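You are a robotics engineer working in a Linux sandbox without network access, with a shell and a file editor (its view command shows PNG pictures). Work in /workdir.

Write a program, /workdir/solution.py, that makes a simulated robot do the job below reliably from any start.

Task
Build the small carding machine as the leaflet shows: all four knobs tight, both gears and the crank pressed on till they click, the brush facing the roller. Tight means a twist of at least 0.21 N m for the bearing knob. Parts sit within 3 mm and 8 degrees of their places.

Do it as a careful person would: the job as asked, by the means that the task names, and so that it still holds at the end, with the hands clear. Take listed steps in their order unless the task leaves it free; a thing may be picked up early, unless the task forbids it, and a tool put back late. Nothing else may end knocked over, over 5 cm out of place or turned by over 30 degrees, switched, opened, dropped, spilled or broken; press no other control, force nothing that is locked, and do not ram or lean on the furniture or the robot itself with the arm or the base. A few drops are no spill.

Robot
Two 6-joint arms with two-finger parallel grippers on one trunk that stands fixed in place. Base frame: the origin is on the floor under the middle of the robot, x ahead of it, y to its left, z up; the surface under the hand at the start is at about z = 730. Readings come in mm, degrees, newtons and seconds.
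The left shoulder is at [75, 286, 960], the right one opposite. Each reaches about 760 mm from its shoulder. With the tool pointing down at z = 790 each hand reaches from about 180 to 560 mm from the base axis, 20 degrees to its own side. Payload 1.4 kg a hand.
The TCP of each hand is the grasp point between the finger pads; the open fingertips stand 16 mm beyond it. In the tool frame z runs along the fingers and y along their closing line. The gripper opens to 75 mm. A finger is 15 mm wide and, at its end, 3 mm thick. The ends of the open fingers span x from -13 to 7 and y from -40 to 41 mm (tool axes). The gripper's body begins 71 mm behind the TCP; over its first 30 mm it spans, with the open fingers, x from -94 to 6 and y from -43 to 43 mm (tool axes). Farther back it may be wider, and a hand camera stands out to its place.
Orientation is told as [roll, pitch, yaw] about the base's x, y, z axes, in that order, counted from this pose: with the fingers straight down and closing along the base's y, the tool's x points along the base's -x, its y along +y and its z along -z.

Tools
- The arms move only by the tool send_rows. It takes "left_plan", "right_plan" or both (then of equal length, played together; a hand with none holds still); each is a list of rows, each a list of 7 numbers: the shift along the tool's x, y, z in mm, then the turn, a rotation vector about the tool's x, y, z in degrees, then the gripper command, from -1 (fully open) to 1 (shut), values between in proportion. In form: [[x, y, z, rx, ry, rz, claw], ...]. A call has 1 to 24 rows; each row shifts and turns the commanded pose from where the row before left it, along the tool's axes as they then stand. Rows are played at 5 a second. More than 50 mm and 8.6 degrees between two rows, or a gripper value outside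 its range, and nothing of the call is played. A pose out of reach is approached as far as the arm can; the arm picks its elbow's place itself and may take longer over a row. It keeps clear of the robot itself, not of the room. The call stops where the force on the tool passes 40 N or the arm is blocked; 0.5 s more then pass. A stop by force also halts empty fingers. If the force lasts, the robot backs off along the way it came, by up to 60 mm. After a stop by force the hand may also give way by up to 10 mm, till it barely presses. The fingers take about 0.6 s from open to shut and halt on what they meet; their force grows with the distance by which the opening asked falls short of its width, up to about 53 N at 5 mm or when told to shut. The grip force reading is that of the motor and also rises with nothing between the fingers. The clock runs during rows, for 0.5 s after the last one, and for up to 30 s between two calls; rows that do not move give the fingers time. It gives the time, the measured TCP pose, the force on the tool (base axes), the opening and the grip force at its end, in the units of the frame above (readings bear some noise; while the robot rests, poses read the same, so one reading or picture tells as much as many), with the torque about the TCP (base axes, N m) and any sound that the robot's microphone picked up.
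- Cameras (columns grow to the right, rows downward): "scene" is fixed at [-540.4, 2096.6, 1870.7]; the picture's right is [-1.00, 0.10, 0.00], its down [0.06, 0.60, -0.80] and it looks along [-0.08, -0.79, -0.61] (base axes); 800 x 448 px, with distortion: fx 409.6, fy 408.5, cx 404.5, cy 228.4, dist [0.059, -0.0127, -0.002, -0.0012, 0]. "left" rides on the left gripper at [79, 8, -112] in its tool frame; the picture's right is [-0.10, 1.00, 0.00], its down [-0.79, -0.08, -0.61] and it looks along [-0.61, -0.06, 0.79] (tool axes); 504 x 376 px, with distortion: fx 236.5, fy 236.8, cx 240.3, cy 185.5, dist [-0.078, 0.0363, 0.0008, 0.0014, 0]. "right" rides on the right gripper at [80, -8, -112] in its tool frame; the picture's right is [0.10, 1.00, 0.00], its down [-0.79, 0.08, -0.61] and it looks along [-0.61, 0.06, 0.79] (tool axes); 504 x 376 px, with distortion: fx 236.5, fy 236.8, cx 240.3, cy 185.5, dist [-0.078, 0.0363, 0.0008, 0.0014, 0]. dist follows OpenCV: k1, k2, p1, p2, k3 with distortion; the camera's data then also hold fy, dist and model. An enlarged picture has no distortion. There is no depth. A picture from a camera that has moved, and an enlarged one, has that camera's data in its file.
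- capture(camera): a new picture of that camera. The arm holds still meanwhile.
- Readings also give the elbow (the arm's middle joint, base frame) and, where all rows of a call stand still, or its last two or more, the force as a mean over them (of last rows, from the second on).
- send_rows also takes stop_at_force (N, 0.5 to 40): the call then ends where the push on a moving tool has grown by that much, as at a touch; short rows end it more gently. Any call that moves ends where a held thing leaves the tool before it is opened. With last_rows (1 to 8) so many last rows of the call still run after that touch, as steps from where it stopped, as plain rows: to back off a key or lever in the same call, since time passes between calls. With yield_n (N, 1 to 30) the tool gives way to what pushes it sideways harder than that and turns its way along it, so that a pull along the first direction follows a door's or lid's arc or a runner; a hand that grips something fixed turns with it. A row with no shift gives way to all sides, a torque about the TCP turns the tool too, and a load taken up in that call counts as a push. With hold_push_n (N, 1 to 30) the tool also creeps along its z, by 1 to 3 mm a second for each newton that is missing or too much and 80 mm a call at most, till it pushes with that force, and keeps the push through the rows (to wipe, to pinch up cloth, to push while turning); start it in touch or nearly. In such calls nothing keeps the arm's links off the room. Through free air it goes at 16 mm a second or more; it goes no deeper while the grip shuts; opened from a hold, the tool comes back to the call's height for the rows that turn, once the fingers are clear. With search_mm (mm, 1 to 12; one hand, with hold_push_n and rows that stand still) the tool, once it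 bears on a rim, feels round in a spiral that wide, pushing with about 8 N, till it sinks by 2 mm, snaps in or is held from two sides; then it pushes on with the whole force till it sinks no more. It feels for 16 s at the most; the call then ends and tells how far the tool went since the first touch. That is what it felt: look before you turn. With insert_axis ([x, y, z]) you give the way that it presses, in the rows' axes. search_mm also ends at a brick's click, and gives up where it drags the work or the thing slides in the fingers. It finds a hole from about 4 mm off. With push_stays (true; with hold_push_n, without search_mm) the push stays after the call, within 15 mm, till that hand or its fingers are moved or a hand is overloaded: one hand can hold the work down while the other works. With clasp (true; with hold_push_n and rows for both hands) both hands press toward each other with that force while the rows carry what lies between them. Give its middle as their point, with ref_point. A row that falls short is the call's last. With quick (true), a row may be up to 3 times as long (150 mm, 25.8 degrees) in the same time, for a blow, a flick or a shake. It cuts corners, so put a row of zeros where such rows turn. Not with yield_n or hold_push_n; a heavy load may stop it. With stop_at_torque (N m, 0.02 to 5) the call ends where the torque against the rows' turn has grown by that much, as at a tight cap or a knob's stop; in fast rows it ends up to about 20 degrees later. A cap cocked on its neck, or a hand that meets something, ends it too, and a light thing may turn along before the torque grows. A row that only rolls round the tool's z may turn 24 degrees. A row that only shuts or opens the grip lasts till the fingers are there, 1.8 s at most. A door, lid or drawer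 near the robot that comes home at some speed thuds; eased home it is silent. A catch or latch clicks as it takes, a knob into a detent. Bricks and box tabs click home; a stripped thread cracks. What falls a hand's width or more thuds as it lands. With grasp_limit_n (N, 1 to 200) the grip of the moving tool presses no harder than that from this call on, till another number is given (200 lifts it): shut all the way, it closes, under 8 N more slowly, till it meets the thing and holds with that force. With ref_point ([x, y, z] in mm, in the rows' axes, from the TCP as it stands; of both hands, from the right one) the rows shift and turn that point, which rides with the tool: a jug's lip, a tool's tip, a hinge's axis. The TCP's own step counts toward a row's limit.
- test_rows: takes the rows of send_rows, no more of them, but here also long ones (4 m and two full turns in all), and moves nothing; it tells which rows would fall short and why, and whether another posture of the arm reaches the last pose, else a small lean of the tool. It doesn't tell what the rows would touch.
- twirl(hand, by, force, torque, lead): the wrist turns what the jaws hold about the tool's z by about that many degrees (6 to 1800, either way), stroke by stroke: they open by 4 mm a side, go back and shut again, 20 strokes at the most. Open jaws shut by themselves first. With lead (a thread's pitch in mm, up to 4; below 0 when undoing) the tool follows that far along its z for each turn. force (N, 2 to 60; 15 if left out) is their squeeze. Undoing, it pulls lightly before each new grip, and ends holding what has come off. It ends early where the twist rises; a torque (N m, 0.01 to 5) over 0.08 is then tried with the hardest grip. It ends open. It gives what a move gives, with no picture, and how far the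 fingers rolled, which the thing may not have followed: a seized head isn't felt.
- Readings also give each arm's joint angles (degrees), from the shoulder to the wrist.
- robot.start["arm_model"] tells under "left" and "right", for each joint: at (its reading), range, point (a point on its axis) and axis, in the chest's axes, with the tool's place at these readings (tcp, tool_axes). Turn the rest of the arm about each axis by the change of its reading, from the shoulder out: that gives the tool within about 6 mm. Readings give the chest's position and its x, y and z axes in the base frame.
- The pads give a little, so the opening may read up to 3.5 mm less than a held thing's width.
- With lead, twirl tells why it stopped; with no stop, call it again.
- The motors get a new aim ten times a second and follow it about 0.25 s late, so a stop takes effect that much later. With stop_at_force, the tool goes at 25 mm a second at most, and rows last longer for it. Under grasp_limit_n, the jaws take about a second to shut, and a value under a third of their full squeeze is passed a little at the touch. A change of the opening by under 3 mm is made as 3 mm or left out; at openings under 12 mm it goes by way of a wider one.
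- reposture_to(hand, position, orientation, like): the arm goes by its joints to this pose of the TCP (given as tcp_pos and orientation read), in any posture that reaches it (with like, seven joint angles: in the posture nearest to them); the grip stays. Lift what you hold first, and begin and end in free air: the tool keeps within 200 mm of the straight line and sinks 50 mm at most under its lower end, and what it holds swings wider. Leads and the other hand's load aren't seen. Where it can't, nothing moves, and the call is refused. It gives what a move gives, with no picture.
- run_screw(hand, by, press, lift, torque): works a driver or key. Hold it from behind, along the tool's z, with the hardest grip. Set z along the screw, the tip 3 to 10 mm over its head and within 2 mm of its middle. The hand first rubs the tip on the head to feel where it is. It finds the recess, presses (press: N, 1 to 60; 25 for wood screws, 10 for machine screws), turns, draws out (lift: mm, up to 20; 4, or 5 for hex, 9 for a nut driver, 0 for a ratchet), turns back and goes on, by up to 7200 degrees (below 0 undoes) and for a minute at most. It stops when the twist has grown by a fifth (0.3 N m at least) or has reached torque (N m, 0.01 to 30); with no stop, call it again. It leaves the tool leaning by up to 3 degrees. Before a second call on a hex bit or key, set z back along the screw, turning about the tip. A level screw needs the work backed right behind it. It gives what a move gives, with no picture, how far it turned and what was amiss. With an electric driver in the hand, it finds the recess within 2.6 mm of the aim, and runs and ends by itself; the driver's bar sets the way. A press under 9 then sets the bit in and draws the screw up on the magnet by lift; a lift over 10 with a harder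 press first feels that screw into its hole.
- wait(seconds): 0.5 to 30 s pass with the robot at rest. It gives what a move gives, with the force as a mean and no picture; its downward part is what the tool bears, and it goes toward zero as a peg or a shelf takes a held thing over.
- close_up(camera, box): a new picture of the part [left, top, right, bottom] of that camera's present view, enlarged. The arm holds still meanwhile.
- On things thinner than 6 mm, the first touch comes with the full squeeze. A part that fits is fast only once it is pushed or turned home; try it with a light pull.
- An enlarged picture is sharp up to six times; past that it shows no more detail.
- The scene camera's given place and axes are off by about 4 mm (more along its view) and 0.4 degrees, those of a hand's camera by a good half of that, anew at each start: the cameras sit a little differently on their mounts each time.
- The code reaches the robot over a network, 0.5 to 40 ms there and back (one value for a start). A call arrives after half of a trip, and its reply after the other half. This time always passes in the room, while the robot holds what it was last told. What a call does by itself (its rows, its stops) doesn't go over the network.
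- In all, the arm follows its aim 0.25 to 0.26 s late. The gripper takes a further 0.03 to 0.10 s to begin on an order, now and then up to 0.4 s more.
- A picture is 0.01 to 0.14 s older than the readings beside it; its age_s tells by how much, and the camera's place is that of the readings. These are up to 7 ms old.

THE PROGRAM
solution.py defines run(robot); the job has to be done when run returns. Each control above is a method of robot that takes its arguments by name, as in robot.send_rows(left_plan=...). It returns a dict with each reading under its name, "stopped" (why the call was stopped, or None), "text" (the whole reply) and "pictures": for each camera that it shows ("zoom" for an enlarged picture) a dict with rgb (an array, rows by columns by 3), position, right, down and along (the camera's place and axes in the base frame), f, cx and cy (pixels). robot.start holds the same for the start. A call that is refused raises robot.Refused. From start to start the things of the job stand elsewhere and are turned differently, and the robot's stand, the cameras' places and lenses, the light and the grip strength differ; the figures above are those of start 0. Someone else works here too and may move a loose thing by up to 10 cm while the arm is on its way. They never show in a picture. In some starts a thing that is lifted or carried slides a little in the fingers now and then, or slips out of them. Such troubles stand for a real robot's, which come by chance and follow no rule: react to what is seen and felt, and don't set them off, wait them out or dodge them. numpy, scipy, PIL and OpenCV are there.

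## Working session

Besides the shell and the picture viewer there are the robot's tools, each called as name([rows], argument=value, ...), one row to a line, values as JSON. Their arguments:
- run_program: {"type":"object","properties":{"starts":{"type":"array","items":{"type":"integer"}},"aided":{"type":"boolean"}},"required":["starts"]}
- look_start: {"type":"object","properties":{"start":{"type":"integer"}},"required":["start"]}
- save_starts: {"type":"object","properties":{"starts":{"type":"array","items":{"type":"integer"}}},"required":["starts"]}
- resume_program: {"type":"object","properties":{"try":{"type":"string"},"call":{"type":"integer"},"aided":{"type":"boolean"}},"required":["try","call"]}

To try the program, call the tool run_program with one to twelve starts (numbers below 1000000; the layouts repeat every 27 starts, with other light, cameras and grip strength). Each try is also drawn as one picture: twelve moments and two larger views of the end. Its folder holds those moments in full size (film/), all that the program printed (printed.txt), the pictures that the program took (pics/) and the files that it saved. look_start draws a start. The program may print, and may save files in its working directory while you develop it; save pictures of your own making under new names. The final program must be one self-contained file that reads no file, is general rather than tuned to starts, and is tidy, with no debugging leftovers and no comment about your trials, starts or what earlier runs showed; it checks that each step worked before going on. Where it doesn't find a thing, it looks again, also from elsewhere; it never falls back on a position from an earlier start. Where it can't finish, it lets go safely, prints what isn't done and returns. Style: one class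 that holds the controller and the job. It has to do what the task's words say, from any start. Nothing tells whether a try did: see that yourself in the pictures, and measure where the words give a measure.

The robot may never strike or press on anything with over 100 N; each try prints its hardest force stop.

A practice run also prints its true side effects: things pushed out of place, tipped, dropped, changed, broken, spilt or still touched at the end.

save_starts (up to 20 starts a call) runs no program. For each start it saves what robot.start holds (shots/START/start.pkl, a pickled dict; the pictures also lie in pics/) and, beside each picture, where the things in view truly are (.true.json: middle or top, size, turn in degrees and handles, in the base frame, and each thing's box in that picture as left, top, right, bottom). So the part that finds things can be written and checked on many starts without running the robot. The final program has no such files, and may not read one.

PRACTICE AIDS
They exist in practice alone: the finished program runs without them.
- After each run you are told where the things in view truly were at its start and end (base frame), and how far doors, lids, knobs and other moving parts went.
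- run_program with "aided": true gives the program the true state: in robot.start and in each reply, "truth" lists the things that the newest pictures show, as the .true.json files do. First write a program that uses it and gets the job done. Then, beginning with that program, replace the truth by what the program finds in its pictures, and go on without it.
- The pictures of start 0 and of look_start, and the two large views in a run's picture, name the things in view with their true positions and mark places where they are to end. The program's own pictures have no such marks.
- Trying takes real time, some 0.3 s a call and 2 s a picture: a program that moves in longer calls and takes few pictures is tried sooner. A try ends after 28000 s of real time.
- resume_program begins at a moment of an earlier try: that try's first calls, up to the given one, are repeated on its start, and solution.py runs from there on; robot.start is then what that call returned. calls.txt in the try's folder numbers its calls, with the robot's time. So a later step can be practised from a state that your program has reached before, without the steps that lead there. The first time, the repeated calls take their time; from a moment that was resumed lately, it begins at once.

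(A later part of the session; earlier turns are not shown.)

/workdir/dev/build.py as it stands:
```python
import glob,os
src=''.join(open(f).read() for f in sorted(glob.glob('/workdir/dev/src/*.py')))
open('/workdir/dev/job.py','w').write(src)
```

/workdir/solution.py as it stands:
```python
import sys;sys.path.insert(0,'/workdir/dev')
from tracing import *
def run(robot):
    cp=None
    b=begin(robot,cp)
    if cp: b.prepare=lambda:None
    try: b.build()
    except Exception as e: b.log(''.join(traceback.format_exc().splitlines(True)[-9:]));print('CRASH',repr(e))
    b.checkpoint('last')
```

```bash
cd /workdir; ls; wc -l dev/src/*.py; ls runs | tail -20; cat full.sh mk.sh
```

```text
dev
full.sh
kin0.py
mk.sh
pics
runs
shots
solution.py
start0
stitch.py
tab.py
   204 dev/src/a_geometry.py
   188 dev/src/b_shapes.py
   145 dev/src/c_kit.py
   107 dev/src/c_kit2.py
   186 dev/src/d_state.py
   302 dev/src/e_vision.py
   264 dev/src/f_finding.py
   380 dev/src/g_motion.py
   156 dev/src/h_planning.py
   336 dev/src/i_handling.py
    68 dev/src/i_screwing.py
    78 dev/src/i_tpress.py
    93 dev/src/i_udrag.py
   142 dev/src/j_job.py
  2649 total
059_start60
059_start66
059_start70
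059_start72
059_start74
059_start77
059_start79
059_start80
060_start100
060_start101
060_start105
060_start81
060_start83
060_start86
060_start87
060_start89
060_start93
060_start94
060_start97
060_start99
#!/bin/bash
# whole job, traced; with RUN CP it goes on from a checkpoint
python3 /workdir/dev/build.py
if [ -z "$1" ]; then CP=None; else CP="'$(ls -d /workdir/runs/$1*|tail -1)/cp_$2.pkl'"; grep "CHECKPOINT ${2//_/ }\$" $(ls -d /workdir/runs/$1*|tail -1)/log.txt|tail -1; ls -d /workdir/runs/$1*|tail -1; fi
cat > /workdir/solution.py <<EOT
import sys;sys.path.insert(0,'/workdir/dev')
from tracing import *
def run(robot):
    cp=$CP
    b=begin(robot,cp)
    if cp: b.prepare=lambda:None
    try: b.build()
    except Exception as e: b.log(''.join(traceback.format_exc().splitlines(True)[-9:]));print('CRASH',repr(e))
    b.checkpoint('last')
EOT
#!/bin/bash
# usage: mk.sh RUN CPNAME LASTSEAT [extra code file]
python3 /workdir/dev/build.py
if [ "$1" = new ]; then CP=None; else CP="'$(ls -d /workdir/runs/$1*|tail -1)/cp_$2.pkl'"; grep "CHECKPOINT ${2//_/ }\$" $(ls -d /workdir/runs/$1*|tail -1)/log.txt; ls -d /workdir/runs/$1*|tail -1; fi
cat > /workdir/solution.py <<EOT
import sys;sys.path.insert(0,'/workdir/dev')
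from tracing import *
def run(robot):
    cp=$CP
    b=begin(robot,cp)
    try:
        if not cp: b.prepare()
        for p in b.seats[:$3]:
            if p.part is None: b.mount(p)
        b.checkpoint('end')
$( [ -n "$4" ] && sed 's/^/        /' $4 )
    except Exception as e: b.log(repr(e) if isinstance(e,Trouble) else ''.join(traceback.format_exc().splitlines(True)[-7:]));b.checkpoint('last')
EOT
```

```bash
cd /workdir; for s in 81 101 99 94; do echo == $s; grep -n "TROUBLE\|CHECKPOINT" runs/060_start$s/log.txt | cut -c1-170; done
```

```text
== 81
37:  36    85  CHECKPOINT feed chute
159: 183   307  CHECKPOINT far block
197: 223   351  CHECKPOINT near block
224: 262   407    TROUBLE the right hand is held back
225: 262   407    CHECKPOINT t1
232: 269   422  CHECKPOINT near block again
276: 337   504  CHECKPOINT large roller
311: 388   557  CHECKPOINT small roller
358: 451   633  CHECKPOINT far cap
408: 515   711  CHECKPOINT near cap
429: 535   744   TROUBLE stopped in row 5 (right hand): the held thing left the tool
430: 535   744   CHECKPOINT t2
438: 541   754  CHECKPOINT near cap again
488: 601   834  CHECKPOINT far left washer
569: 696   977  CHECKPOINT near left washer
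603: 733  1022  CHECKPOINT far right washer
621: 750  1043   TROUBLE stopped in row 5 (right hand): the held thing left the tool
622: 750  1043   CHECKPOINT t3
634: 762  1070  CHECKPOINT far right washer again
670: 805  1130  CHECKPOINT near right washer
690: 822  1156    TROUBLE there is no free spot for the washer
691: 822  1156    CHECKPOINT t4
703: 834  1188  CHECKPOINT near right washer again
708: 835  1188   TROUBLE there is no free spot for the washer
709: 835  1188   CHECKPOINT t5
716: 840  1203  CHECKPOINT near right washer again
721: 841  1203   TROUBLE there is no free spot for the washer
722: 841  1203   CHECKPOINT t6
729: 846  1220    TROUBLE there is no free spot for the washer
730: 846  1220    CHECKPOINT t7
737: 851  1235  CHECKPOINT near right washer again
742: 852  1235   TROUBLE there is no free spot for the washer
743: 852  1235   CHECKPOINT t8
750: 857  1252  CHECKPOINT near right washer again
755: 858  1252   TROUBLE there is no free spot for the washer
756: 858  1252   CHECKPOINT t9
757: 858  1252  TROUBLE the near right washer could not be fitted
758: 858  1252  CHECKPOINT t10
761: 859  1263   TROUBLE there is no free spot for the washer
762: 859  1263   CHECKPOINT t11
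764: 859  1263   TROUBLE there is no free spot for the washer
765: 859  1263   CHECKPOINT t12
767: 859  1263   TROUBLE there is no free spot for the washer
768: 859  1263   CHECKPOINT t13
770: 859  1263 CHECKPOINT last
== 101
39:  36    84  CHECKPOINT feed chute
194: 233   385  CHECKPOINT far block
232: 278   434  CHECKPOINT near block
268: 324   484  CHECKPOINT large roller
284: 343   510   TROUBLE stopped in row 9 (left hand): the arm was blocked
285: 343   510   CHECKPOINT t1
295: 350   526  CHECKPOINT large roller again
406: 443   731    TROUBLE the right hand is held back
407: 443   731    CHECKPOINT t2
520: 535   955  CHECKPOINT large roller again
565: 580  1039   TROUBLE the right hand is held back
566: 580  1039   CHECKPOINT t3
575: 587  1054  CHECKPOINT large roller again
586: 593  1071  CHECKPOINT large roller again
597: 599  1088  CHECKPOINT large roller again
600: 599  1088  TROUBLE the large roller could not be fitted
601: 599  1088  CHECKPOINT t4
604: 601  1098 CHECKPOINT last
== 99
28:  20    29  CHECKPOINT feed chute
144: 155   250  CHECKPOINT far block
182: 201   300  CHECKPOINT near block
218: 241   346  CHECKPOINT large roller
257: 298   410  CHECKPOINT small roller
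304: 373   494  CHECKPOINT far cap
360: 443   593  CHECKPOINT near cap
408: 505   665  CHECKPOINT far left washer
502: 618   844  CHECKPOINT near left washer
537: 657   900  CHECKPOINT far right washer
548: 664   918  CHECKPOINT far right washer again
559: 670   938  CHECKPOINT far right washer again
570: 676   958  CHECKPOINT far right washer again
581: 682   978  CHECKPOINT far right washer again
592: 688   998  CHECKPOINT far right washer again
597: 688   998  TROUBLE the far right washer could not be fitted
598: 688   998  CHECKPOINT t1
601: 690  1011 CHECKPOINT last
== 94
28:  20    26  CHECKPOINT feed chute
178: 199   321  CHECKPOINT far block
216: 247   376  CHECKPOINT near block
252: 293   429  CHECKPOINT large roller
268: 311   451   TROUBLE there is no clear way for the left arm
269: 311   451   CHECKPOINT t1
276: 315   460  CHECKPOINT large roller again
281: 317   468   TROUBLE there is no clear way for the left arm
282: 317   468   CHECKPOINT t2
289: 321   480  CHECKPOINT large roller again
294: 323   488   TROUBLE there is no clear way for the left arm
295: 323   488   CHECKPOINT t3
302: 328   510    TROUBLE there is no clear way for the left arm
303: 328   510    CHECKPOINT t4
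310: 332   519  CHECKPOINT large roller again
334: 371   566  CHECKPOINT small roller
380: 438   638  CHECKPOINT far cap
432: 500   712  CHECKPOINT near cap
481: 562   789  CHECKPOINT far left washer
534: 627   883  CHECKPOINT near left washer
569: 668   943  CHECKPOINT far right washer
604: 709   998  CHECKPOINT near right washer
635: 744  1033  CHECKPOINT far left knob
712: 848  1240  CHECKPOINT far right knob
794: 962  1464  CHECKPOINT near left knob
867:1055  1658  CHECKPOINT near right knob
945:1159  1876  CHECKPOINT large gear
986:1223  1967  CHECKPOINT small gear
1027:1284  2043  CHECKPOINT crank
1092:1384  2175  CHECKPOINT pick
1123:1427  2219  CHECKPOINT brush
1189:1511  2346 CHECKPOINT last
```

```bash
cd /workdir/dev/src; cat g_motion.py h_planning.py
```

```text
    # ------------------------------------------------------------ keeping clear

    def arm_shape(self, hand, q, opening=None):
        """Centres (..., n, 3) and radii of spheres that fill a hand and its arm."""
        local = hand_centres(self.opening(hand) if opening is None else opening)
        links, radii = arm_spheres(hand, q)
        centres = np.concatenate([carry(self.tool_at(hand, q), local), carry(self.base_error(hand), links)], -2)
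        return centres, np.r_[HAND_SPHERES[:, 3], radii]

    def gaps(self, centres, radii, without=(), beyond=30.0):
        """The least distance from each set of spheres (m, n, 3) to the things on the bench."""
        points, radii = centres.reshape(-1, 3), np.broadcast_to(radii, centres.shape[:-1]).ravel()
        gap = np.full(len(points), beyond)
        for thing in self.things:
            if thing.lost or any(thing is t for t in without):
                continue
            model = thing.model
            local = carry(inverse(self.where(thing)), points)
            near = (np.abs(local - model.centre) - model.extent).max(1) < radii + beyond
            for size in (radii <= 13, radii > 13):
                chosen = np.flatnonzero(near & size)
                if len(chosen):
                    found = distance(model, local[chosen], beyond + radii[chosen].max()) - radii[chosen]
                    gap[chosen] = np.minimum(gap[chosen], found)
        return gap.reshape(centres.shape[:-1]).min(-1)

    @staticmethod
    def arms_gap(centres, radii, other_centres, other_radii):
        """The least distance from each set of spheres (m, n, 3) to one other set."""
        gap = (cdist(centres.reshape(-1, 3), other_centres) - other_radii).min(1, initial=np.inf)
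        return (gap.reshape(centres.shape[:-1]) - radii).min(-1)

    def read_shape(self, hand, q, opening=None, effort=0.0):
        """Like arm_shape, but where the robot takes the arm to be, which is what it guards itself by."""
        q = self.as_read(hand, q) + effort
        links, radii = arm_spheres(hand, q)
        centres = carry(forward(hand, q)[0], hand_centres(self.opening(hand) if opening is None else opening))
        return np.concatenate([centres, links], -2), np.r_[HAND_SPHERES[:, 3], radii]

    def own_gap(self, hand, q, opening):
        """The room between a hand and the robot itself, both as it truly stands and as the robot reads it."""
        both = np.array([q, self.as_read(hand, q)])
        links, radii = arm_spheres(hand, both)
        bulk = HAND_SPHERES[:, 3] > 9
        centres = np.concatenate([carry(forward(hand, both)[0], hand_centres(opening)[..., bulk, :]), links[..., :1, :]], -2)
        sizes = np.r_[HAND_SPHERES[bulk, 3], radii[0]]
        trunk = distance(TRUNK, centres.reshape(-1, 3)).reshape(centres.shape[:-1]) - sizes
        upper_arm = length(centres[0, :, -21:-1, None] - links[0, :, None, -3:]) - sizes[-21:-1, None] - radii[-3:]
        return np.minimum(trunk.min((0, 2)), upper_arm.min((1, 2)))

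    def clearance(self, hand, q, opening=None, without=(), with_load=False, mind_other=False, beyond=30.0):
        """The room left round an arm at each of the joint angles q (m, 6)."""
        load, opening = self.arms[hand].load, self.opening(hand) if opening is None else opening
        centres, radii = self.arm_shape(hand, q, opening)
        gap = self.own_gap(hand, q, opening)
        if load and with_load:
            cloud = carry(self.tool_at(hand, q) @ load.local, load.model.cloud)
            gap = np.minimum(gap, distance(TRUNK, cloud.reshape(-1, 3)).reshape(len(q), -1).min(1))
            centres, radii = np.concatenate([centres, cloud], 1), np.pad(radii, (0, cloud.shape[1]))
        skipped = [*without, load] + ([] if mind_other else [self.arms[OTHER[hand]].load])
        gap = np.minimum(gap, self.gaps(centres, radii, skipped, beyond))
        if mind_other:
            other = self.arm_shape(OTHER[hand], self.joints(OTHER[hand]))
            near = (length(other[0][:, None] - centres.reshape(-1, 3)[::7]).min(1) < 170) & (other[1] > 4)
            gap = np.minimum(gap, self.arms_gap(centres, radii, other[0][near], other[1][near]) - 10)
        return gap

    def lead_out(self, hand, q):
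        """The nearest joint angles, a straight move up or back from q, that leave arm and load good room."""
        T, steps = self.tool_at(hand, q), np.arange(0, 130, 8.0)
        ways = unit(np.array([Z, -T[:3, 2], Z - T[:3, 2], -X, Z - X, Z + Y, Z - Y]))
        lines, room = self.joints_for(hand, shifted(T, steps[:, None] * ways[:, None]))
        gap = self.clearance(hand, lines.reshape(-1, 6), with_load=True, mind_other=True, beyond=25).reshape(room.shape)
        narrowest = np.minimum.accumulate(np.where((room > 2) | (steps == 0), gap, -np.inf), 1)
        merit = np.minimum(gap, 24) - 0.04 * steps - 5 * np.maximum(min(gap[0, 0] - 0.7, 9) - narrowest, 0)
        return lines.reshape(-1, 6)[np.where(narrowest > min(gap[0, 0] - 0.7, 0), merit, -np.inf).argmax()]

    def route(self, hand, start, goal, margin):
        """Joint angles to pass on the way to goal, such that arm and load keep a margin; None if there are none."""
        ends = forward(hand, [start, goal])[0]
        end_gaps = self.clearance(hand, np.array([start, goal]), with_load=True, mind_other=True)
        stops = [start, goal, self.rest_joints(hand)]
        for T, rise, back in itertools.product(ends, (35, 80, 140, 210), (0, 0.6, 1.5)):
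            inward = unit((SHOULDER * [1, SIDE[hand], 1] - T[:3, 3]) * [1, 1, 0])
            q, room = backward(hand, shifted(T, rise * (Z + back * inward)))
            stops += [q] if room > 2 else []
        for T, back in itertools.product(ends, (40, 90)):
            q, room = backward(hand, T @ pose(-back * Z))
            stops += [q] if room > 2 else []
        for share in self.random.uniform(size=20):
            q = start + share * (goal - start) + self.random.normal(size=6) * 18 - [0, 20, 0, 0, 0, 0]
            stops += [q] if backward(hand, forward(hand, q)[0])[1] > 10 and q[2] > 25 else []
        stops = np.array(stops)
        roomy = self.clearance(hand, stops, with_load=True, mind_other=True) > margin
        vias = [k for k in range(2, len(stops)) if roomy[k]]
        cost = length((stops[:, None] - stops) * [1.5, 1.5, 1.2, 0.8, 0.8, 0.5]) + 8
        ways = [(0, *via, 1) for count in (0, 1, 2) for via in itertools.permutations(vias, count)]
        ways += [(0, a, 2, b, 1) for a, b in itertools.permutations(vias[1:], 2) if roomy[2]]
        ways.sort(key=lambda way: cost[way[:-1], way[1:]].sum())
        free = {}

        def passable(a, b):
            if (a, b) not in free:
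                q = np.linspace(stops[a], stops[b], int(cost[a, b] / 2.5) + 2)
                tools = forward(hand, q)[0]
                need = np.full(len(q), margin)
                for end, gap in zip(ends, end_gaps):
                    need = np.minimum(need, gap - 1 + 0.15 * length(tools[:, :3, 3] - end[:3, 3]))
                free[a, b] = (self.clearance(hand, q, with_load=True, mind_other=True, beyond=margin + 1) > need).all()
            return free[a, b]

        for way in ways:
            legs = list(zip(way, way[1:]))
            if len(free) < 150 and all(free.get(leg, True) for leg in legs) and all(passable(*leg) for leg in legs):
                return stops[list(way)]
        return None

    @staticmethod
    def rest_joints(hand):
        return backward(hand, pose([270, SIDE[hand] * 320, 1010], spin(1, -15) @ DOWN))[0]

    # ------------------------------------------------------------ moving

    def as_read(self, hand, q):
        """The joint readings at which the arm truly stands at q."""
        return q - self.joint_error(hand, q - self.joint_error(hand, q))

    def effort(self, hand, force, point, q=None):
        """By how much the soft joints must be aimed beyond where they stand to exert a force at a point."""
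        _, points, axes = forward(hand, self.joints(hand) if q is None else q)
        return (np.cross(point[..., None, :] - points, force) * axes).sum(-1) / 1000 * (1 / STIFFNESS + USUAL_FLEX)

    def burden(self, hand, q):
        """The effort that bears the weight of the hand's load."""
        load = self.arms[hand].load
        return self.effort(hand, WEIGHTS[load.kind] * Z, (self.tool_at(hand, q) @ load.local)[..., :3, 3], q) if load else 0.0

    def aim_for(self, hand, q):
        """The joint angles to command for the arm to truly stand at q."""
        return self.as_read(hand, q) + self.burden(hand, q) + self.arms[hand].sag

    def aimed(self, hand):
        """The true pose that the tool would have if nothing held it back."""
        q = backward(hand, self.arms[hand].aim)[0] - self.arms[hand].sag
        q = q + self.joint_error(hand, q)
        return self.tool_at(hand, q - self.burden(hand, q))

    @staticmethod
    def in_rows(poses, pace):
        """The poses after the first, with more put in where a step is too long for one row."""
        rows = []
        for start, change in zip(poses, difference(np.array(poses[:-1]), np.array(poses[1:]))):
            count = int(max(length(change[:3]) / 48, length(change[3:]) / 8.3) / pace) + 1
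            rows.append(nudged(start, np.outer(np.arange(1, count + 1) / count, change)))
        return np.concatenate(rows)

    def send(self, runs, **options):
        """Command a run of poses for each hand in runs, all in one call. Gives why it was stopped, if it was."""
        for hand, aims in runs.items():
            steps = inverse(np.concatenate([[self.arms[hand].aim], aims[:-1]])) @ aims
            turns = Rotation.from_matrix(steps[:, :3, :3]).as_rotvec(degrees=True)
            rows = np.c_[steps[:, :3, 3], turns, np.full(len(steps), self.arms[hand].claw)]
            options[hand + '_plan'] = rows.round(4).tolist()
        try:
            self.take_reading(self.robot.send_rows(**options))
        except self.robot.Refused as refusal:
            raise Trouble(f'a move was refused: {refusal}') from refusal
        for hand, aims in runs.items():
            self.arms[hand].aim = self.read_pose(hand) if self.reading['stopped'] else aims[-1]
        return self.reading['stopped']

    def play(self, hand, aims, opening=None, again=True, **options):
        """Set the fingers, then command a run of poses. Gives False where a twist or the arm's reach ended it."""
        arm, asked = self.arms[hand], aims
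        if opening is not None:
            arm.claw, aims = float(np.clip(1 - 2 * opening / FULL_OPENING, -1, 1)), [arm.aim, *aims]
        aims = self.in_rows([arm.aim, *aims], 3 if options.get('quick') else 1)
        for first in range(0, len(aims), 24):
            chunk = np.concatenate([[arm.aim], aims[first:first + 24]])
            stopped = self.send({hand: chunk[1:]}, **options)
            if stopped:
                if again and not first and re.search('row 1 .*blocked', stopped):
                    return self.play(hand, asked, opening, False, **options)
                if 'torque grew' not in stopped:
                    raise Trouble(stopped.split(';')[0])
                return False
            short = re.search(r'out of reach.*?row (\d+).*?short by ([\d.]+) mm and ([\d.]+) deg', self.reading['text'])
            if short:
                row = int(short[1])
                back = difference(chunk[row], chunk[row - 1])
                sizes = length(back.reshape(2, 3))
                share = sizes @ [float(short[2]), float(short[3])] / max(sizes @ sizes, 1e-9)
                arm.aim = nudged(chunk[row], min(share, 1) * back)
                return False
        return True

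    def follow(self, hand, stops, pace):
        """Go through true joint angles in straight joint moves, easing in and out.

        A stop leaves the robot's own aim only roughly known, so it is set right by where the arm comes to rest.
        """
        arm, expected = self.arms[hand], forward(hand, self.as_read(hand, stops[-1]))[0]
        arm.sag = np.zeros(6)
        stops = [backward(hand, arm.aim)[0]] + [self.aim_for(hand, q) for q in stops]
        q = np.concatenate([np.linspace(a, b, 40, endpoint=False) for a, b in zip(stops, stops[1:])] + [stops[-1:]])
        tools = forward(hand, q)[0]
        steps = difference(tools[:-1], tools[1:])
        effort = np.maximum.reduce([length(steps[:, :3]) / 36, length(steps[:, 3:]) / 7.5,
                                    np.abs(np.diff(q, axis=0)).max(1) / 8]) / pace
        done = np.r_[0, np.cumsum(effort + 1e-9)]
        speeds = np.ones(int(done[-1]) + 3)
        speeds[[0, -2, -1]] = 0.5, 0.5, 0.2
        marks = np.cumsum(speeds) / speeds.sum() * done[-1]
        if not self.play(hand, forward(hand, np.array([np.interp(marks, done, joint) for joint in q.T]).T)[0]):
            return False
        miss = difference(expected, self.read_pose(hand))
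        arm.aim = nudged(arm.aim, np.interp(length(miss * [1, 1, 1, 4, 4, 4]), (6, 14), (0.12, 0.9)) * miss)
        return True

    def travel(self, hand, goal):
        """Like go_to, but the other arm makes room if it has to."""
        alone, together = (self.clearance(hand, goal[None], with_load=True, mind_other=minded)[0] for minded in (False, True))
        if together < min(alone, 25) and not self.arms[OTHER[hand]].load:
            self.rest(OTHER[hand])
        try:
            self.go_to(hand, goal)
        except Trouble:
            if self.reading['stopped'] or self.arms[OTHER[hand]].load:
                raise
            self.rest(OTHER[hand])
            self.go_to(hand, goal)

    def go_to(self, hand, goal):
        """Go to true joint angles by a clear way, with a straight run where start or end is tight."""
        start = self.joints(hand)
        ends = self.lead_out(hand, start), self.lead_out(hand, goal)
        for margin, pace in ((22, 1), (11, 0.4)):
            stops = self.route(hand, *ends, margin)
            if stops is not None:
                break
        else:
            raise Trouble(f'there is no clear way for the {hand} arm')
        arrived = np.abs(stops[0] - start).max() < 0.3 or self.glide(hand, self.tool_at(hand, stops[0]), 14)
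        arrived = arrived and self.follow(hand, stops[1:], pace)
        arrived = arrived and (np.abs(stops[-1] - goal).max() < 0.3 or self.glide(hand, self.tool_at(hand, goal), 10))
        if not arrived:
            raise Trouble(f'the {hand} arm was stopped on its way')

    def rest(self, hand):
        if np.abs(self.joints(hand) - self.rest_joints(hand)).max() > 4:
            self.go_to(hand, self.rest_joints(hand))

    def trace(self, hand, tools, efforts=0.0, **options):
        """Lead the tool through true poses that lie close together; efforts are added to the joints' aims."""
        q = self.aim_for(hand, self.joints_for(hand, tools)[0]) + efforts
        if q[-1, 2] < 20:
            raise Trouble(f'the {hand} arm would be stretched too far')
        return self.play(hand, forward(hand, q)[0], **options)
< truncated lines 259-284 >
...f.where(hand)
            miss = carry(here, spots) - carry(aim, spots)
            excused = (0.75 if lead else 0.6) * np.outer(miss @ way, way)
            if not short and length(miss - excused).max() < tolerance:
                return
            if excess > 1 and length(miss).max() > 4:
                arm.sag = sag
                self.ease(hand, here)
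                raise Trouble(f'the {hand} hand is held back')
            wanted, reached = self.joints_for(hand, np.array([shifted(aim, excused.mean(0) * bool(lead)), here]))[0]
            arm.sag = arm.sag + 0.75 * (wanted - reached)
            pull = difference(*forward(hand, [reached, reached + arm.sag])[0])
            excess = max(1, np.abs(arm.sag).max() / 7, length(pull * [1, 1, 1, 3, 3, 3]) / 17)
            arm.sag /= excess

    def fingers(self, hand, opening):
        self.play(hand, [], opening)

    def ready(self, hand, opening):
        """Set the empty fingers for their next task, once they are clear of what they last stood round."""
        start = self.joints(hand)
        clear = self.lead_out(hand, start)
        if np.abs(clear - start).max() > 0.3:
            self.glide(hand, self.tool_at(hand, clear), 14)
        before = self.opening(hand)
        self.fingers(hand, opening)
        if self.opening(hand) > opening + 5:
            self.fingers(hand, before)
            raise Trouble(f'something is between the fingers of the {hand} hand')

    def snap(self, hand, points=None, least=90):
        """A view from a hand's camera, enlarged to just hold the given points."""
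        lens = self.arms[hand].lens
        size = np.array(lens['rgb'].shape[1::-1])
        low, high = np.zeros(2), size
        if points is not None:
            seen = carry(inverse(self.camera(hand)), points)
            pixels = lens['f'] * seen[:, :2] / np.maximum(seen[:, 2:], 20) + [lens['cx'], lens['cy']]
            pixels = np.clip(pixels, 0, size)
            half = size / 2 * np.clip(((np.ptp(pixels, axis=0) + 24) / size).max(), least / size[0], 1)
            middle = np.clip((pixels.min(0) + pixels.max(0)) / 2, half, size - half)
            low, high = middle - half, middle + half
        picture = self.robot.close_up(camera=hand, box=[int(round(v)) for v in (*low, *high)])['pictures']['zoom']
        if self.bench.lost:
            self.balance(hand, picture)
        return self.prepare_view(hand, picture)

    def viewpoints(self, hand, points, ranges, through=(), unlike=(), faces=Z):
        """Joint angles from which the hand's camera sees the points, the best first.

        The things in through hide nothing. Lines of sight like those in unlike are avoided, and so are
        those that graze a plane with the normal faces.
        """
        arm, target = self.arms[hand], points.mean(0)
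        away, bearing, slant, roll = grid(ranges, np.arange(0, 360, 20), (12, 27, 42, 57, 72), (-60, -30, 0, 30, 60))
        R = spin(2, bearing) @ spin(1, -slant) @ DOWN @ spin(2, roll) @ spin(1, 17)
        sight = R @ spin(1, -17) @ Z
        q, room = self.joints_for(hand, pose(target - away[:, None] * sight - R @ arm.mount[:3, 3], R))
        cameras = self.tool_at(hand, q) @ arm.mount
        seen = carry(inverse(cameras), points)
        across, down = seen[..., 0] / seen[..., 2], seen[..., 1] / seen[..., 2]
        framed = (np.abs(across) < 1) & (down > -0.77) & (down < -0.12)
        cost = away / 250 + slant / 90 + length(q - self.joints(hand)) / 120
        cost += 5 * np.exp(-(sight @ faces / 0.35) ** 2)
        for earlier in unlike:
            cost += 2 * np.exp(-(length(sight - earlier) / 0.5) ** 2)
        chosen = np.flatnonzero((room > 20) & (cameras[:, 0, 3] > 150))
        chosen = chosen[np.argsort((cost - 4 * framed.mean(1))[chosen])[:150]]
        if len(chosen):
            chosen = chosen[self.clearance(hand, q[chosen], with_load=True, mind_other=True) > 25][:50]
        centres, radii = self.arm_shape(OTHER[hand], self.joints(OTHER[hand]))
        for k in chosen:
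            origin = cameras[k, :3, 3]
            rays = points - origin
            along = np.clip((centres - origin) @ rays.T / (rays ** 2).sum(1), 0, 1)
            free = (length(origin + along[..., None] * rays - centres[:, None]) > radii[:, None]).all(0)
            free &= self.first_hits(origin, rays, without=through)[0] > 1 - 3 / length(rays)
            cost[k] -= 5 * (framed[k] & free).mean()
        return q[chosen[np.argsort(cost[chosen])]]

    def look_at(self, hand, points, ranges, through=(), unlike=()):
        """Bring a hand's camera to a good place and take in a view of the points."""
        places = self.viewpoints(hand, points, ranges, through, unlike)
        if len(places) < 20 and not self.arms[OTHER[hand]].load:
            self.rest(OTHER[hand])
            places = self.viewpoints(hand, points, ranges, through, unlike)
        for q in places[:6]:
            try:
                self.travel(hand, q)
            except Trouble:
                continue
            view = self.snap(hand, points)
            self.absorb([view])
            view.sight = unit(points.mean(0) - self.camera(hand)[:3, 3])
            return self.keep(view)
        raise Trouble(f'the {hand} camera has no place to look from')


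    # ------------------------------------------------------------ choosing grips

    def hold_costs(self, hand, tools, widths, way, without, grace=0):
        """What it costs to stand at each tool pose, to back off from it, and to draw the part out along way.

        With grace, that many millimetres less of room will do.
        """
        stages = np.stack([tools, tools @ pose(-BACK_OFF * Z), shifted(tools, way / 2), shifted(tools, way)])
        q, room = self.joints_for(hand, stages)
        room, costs = room.min(0) + grace, np.full(len(tools), np.inf)
        body = carry(tools, [[-44, 0, -110]])[:, 0]
        left = np.flatnonzero((room > 9) & (body[:, 2] > self.where(self.bench)[2, 3] + 25))
        gap = np.full(len(tools), np.inf)
        for stage in q:
            if len(left):
                found = self.clearance(hand, stage[left], widths[left] + SPARE, without, beyond=9) + grace
                gap[left] = np.minimum(gap[left], found)
                left = left[found > 0.5]
        if len(left):
            sight = carry(tools[left], np.linspace(self.arms[hand].mount[:3, 3], 10 * Z, 12)[:-2])
            hidden = self.gaps(sight, 0.0, without) < 2
            hidden |= distance(TRUNK, sight.reshape(-1, 3)).reshape(len(left), -1).min(1) < 15
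            costs[left] = strain(room[left]) + 4 * np.exp(-gap[left] / 2.5) + 1.5 * (1 + tools[left, 2, 2]) + 6 * hidden
            costs[left] += self.dislike(tools[left])
        return costs

    def dislike(self, tools):
        """A cost of tool poses that changes with each attempt, so that a choice that failed is not made again."""
        return length(self.whim) + unit(tools[..., :3, 2] + 0.7 * tools[..., :3, 0]) @ self.whim

    def way_out(self, thing):
        """The shift that frees a part from its seat or from what stands round it."""
        T, frame = self.where(thing), self.where(self.frame)
        for place in (place for place in self.seats if place.kind == thing.kind):
            short, aside = self.offset(thing, place)
            if short.min() < place.entry and aside.max() < 4:
                return frame[:3, :3] @ place.way * (place.entry - short.min() + place.hover)
        rises = np.arange(15, 80, 10)
        free = self.gaps(carry(shifted(T, np.outer(rises, Z)), thing.model.cloud), 0.0, [thing]) > 8
        return rises[free.argmax()] * Z

    def target(self, place, short=0.0):
        """Where a part belongs when it is short of its seat; gears and crank go by their roller as it lies."""
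        goal = shifted(place.home, short * place.way)
        if place.axle is None:
            return self.where(self.frame) @ goal
        roller = self.seats[place.axle]
        return self.where(roller.part) @ inverse(roller.home) @ goal

    def offset(self, thing, place):
        """How far the spots of a part are short of its seat, and how far to the side of it."""
        on_frame = place.home @ inverse(self.target(place)) @ self.where(thing) @ GRIPS[thing.kind].turns
        miss = carry(on_frame, place.spots) - carry(place.home, place.spots)
        miss = miss[length(miss).max(1).argmin()]
        short = miss @ place.way
        return short, length(miss - np.outer(short, place.way))

    def seat_costs(self, hand, thing, place, tools, widths, grace=0):
        """What it costs to bring a part to its seat with each of the grips."""
        way = self.where(self.frame)[:3, :3] @ place.way * (place.entry - place.rest + place.hover)
        return self.hold_costs(hand, self.target(place, place.rest) @ tools, widths, way, [thing], grace)

    def end_costs(self, thing, place):
        """For each hand and grip, the cost at the seat of the best grip of that family."""
        grips, costs = GRIPS[thing.kind], {}
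        for hand in SIDE:
            each = self.seat_costs(hand, thing, place, grips.tool, grips.width)
            costs[hand] = np.tile(each.reshape(len(grips.turns), -1).min(0), len(grips.turns))
        return costs

    def lean_costs(self, hand, thing, tools, widths, leans, without=()):
        """Costs (lean, grip) of taking a part up from where it lies; the more, where a finger would graze it."""
        T, way, costs = self.where(thing), self.way_out(thing), []
        for lean in leans:
            leaned, wide = askew(tools, lean), widths + abs(lean) / 3
            cost = self.hold_costs(hand, T @ leaned, wide, way, [thing, *without]) + abs(lean) / 2
            fit = np.flatnonzero(np.isfinite(cost) & (lean != 0))
            for back in (0, BACK_OFF / 2, BACK_OFF) if len(fit) else ():
                centres = carry(leaned[fit] @ pose(-back * Z), hand_centres(wide[fit] + SPARE))
                gaps = distance(thing.model, centres.reshape(-1, 3)).reshape(len(fit), -1) - HAND_SPHERES[:, 3]
                cost[fit] += np.clip(2 - gaps.min(1), 0, 5)
            costs.append(cost)
        return np.array(costs)

    def start_costs(self, thing, without=()):
        """For each hand and grip, the cost of taking a part up; askew, if there is no good square grip."""
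        grips = GRIPS[thing.kind]
        for leans in (LEANS[:1], LEANS):
            costs = {hand: self.lean_costs(hand, thing, grips.tool, grips.width, leans, without).min(0) for hand in SIDE}
            if min((grips.cost + cost).min() for cost in costs.values()) < 10:
                break
        return costs

    def meeting_poses(self, thing, count):
        """Poses in the free air between the arms at which a part might change hands."""
        places = self.random.uniform([260, -110, 890], [420, 110, 1000], (count, 3))
        return pose(places, Rotation.random(count, self.random).as_matrix()) @ pose(-thing.model.centre)

    def meeting_costs(self, hand, poses, tools):
        """Costs (pose, grip) of holding a part in the air with each of the grips."""
        held = poses[:, None] @ tools
        q, room = self.joints_for(hand, held @ pose(-BACK_OFF * Z))
        room = np.minimum(room, self.joints_for(hand, held)[1])
        crossing, folding = SIDE[hand] * held[..., 1, 2], np.maximum(q[..., 2] - 145, 0) / 3
        fit = (room > 15) & (held[..., 2, 2] < 0.35) & (crossing < 0.3)
        return np.where(fit, strain(np.maximum(room, 15)) + crossing + folding + 1, np.inf)

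    @staticmethod
    def hands_apart(tools, widths, other_tools, other_widths):
        """The room between two hands on one part, open or shut, for each pair of grips."""
        tips = HAND_SPHERES[:, 3] < 7
        radii = HAND_SPHERES[:, 3] + 0.06 * (14 - HAND_SPHERES[:, 2])
        radii = np.r_[radii, radii[tips]]
        own, others = (carry(T, np.concatenate([hand_centres(w + SPARE), hand_centres(w - 2)[:, tips]], 1))
                       for T, w in ((tools, widths), (other_tools, other_widths)))
        nearest = ((cdist(centres, others.reshape(-1, 3)) - radii[:, None]).min(0) for centres in own)
        return np.array([(gaps.reshape(len(others), -1) - radii).min(1) for gaps in nearest])

    def plan(self, thing, starts, ends):
        """The cheapest run of holds (hand, tool pose on the part, width) that brings a part to its seat, if any."""
        grips, nodes = GRIPS[thing.kind], {}
        for hand in SIDE:
            noise = self.random.uniform(0, 3, len(grips.cost))
            ranks = [np.argsort(grips.cost + cost + noise)[:count]
                     for cost, count in ((starts[hand], 45), (ends[hand], 60), (noise, 45))]
            chosen = np.unique(np.concatenate(ranks + [[(grips.cost + starts[hand] + ends[hand]).argmin()]]))
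            nodes[hand] = SimpleNamespace(tool=grips.tool[chosen], width=grips.width[chosen], cost=grips.cost[chosen],
                                          start=starts[hand][chosen], end=ends[hand][chosen])
        if isinstance(thing.parent, str):
            own, width = nodes[thing.parent], self.arms[thing.parent].width
            own.tool[0], own.width[0], own.cost[0], own.start[0] = inverse(thing.local), width, 0, 0
            own.end[0] = ends['held']
        runs = {hand: [(cost, [(hand, k)]) for k, cost in enumerate(n.cost + n.start)] for hand, n in nodes.items()}
        best, links = (TOO_COSTLY, []), None
        for handovers in range(3):
            done = [(cost + end, run) for hand in SIDE for (cost, run), end in zip(runs[hand], nodes[hand].end)]
            best = min([best] + done, key=lambda item: item[0])
            if best[0] < (handovers + 1) * (HANDOVER + 4) or handovers == 2:
                break
            links = links or self.links(thing, nodes)
            totals = {hand: np.array([cost for cost, _ in runs[OTHER[hand]]])[:, None] + links[hand] for hand in SIDE}
            runs = {hand: [(totals[hand][i, k] + nodes[hand].cost[k], runs[OTHER[hand]][i][1] + [(hand, k)])
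                           for k, i in enumerate(totals[hand].argmin(0))] for hand in SIDE}
        return [SimpleNamespace(hand=hand, tool=nodes[hand].tool[k], width=nodes[hand].width[k], cost=best[0])
                for hand, k in best[1]]

    def links(self, thing, nodes):
        """For each taking hand, the cost (giver's grip, taker's grip) of a handover."""
        left, right, poses = nodes['left'], nodes['right'], self.meeting_poses(thing, 1500)
        effort = np.full((len(left.tool), len(right.tool)), np.inf)
        for a, b in zip(self.meeting_costs('left', poses, left.tool), self.meeting_costs('right', poses, right.tool)):
            effort = np.minimum(effort, a[:, None] + b)
        apart = self.hands_apart(left.tool, left.width, right.tool, right.width)
        cost = np.where(apart > 3, HANDOVER + effort + 12 * np.exp(-np.abs(apart) / 3), np.inf)
        return {'right': cost, 'left': cost.T}
```

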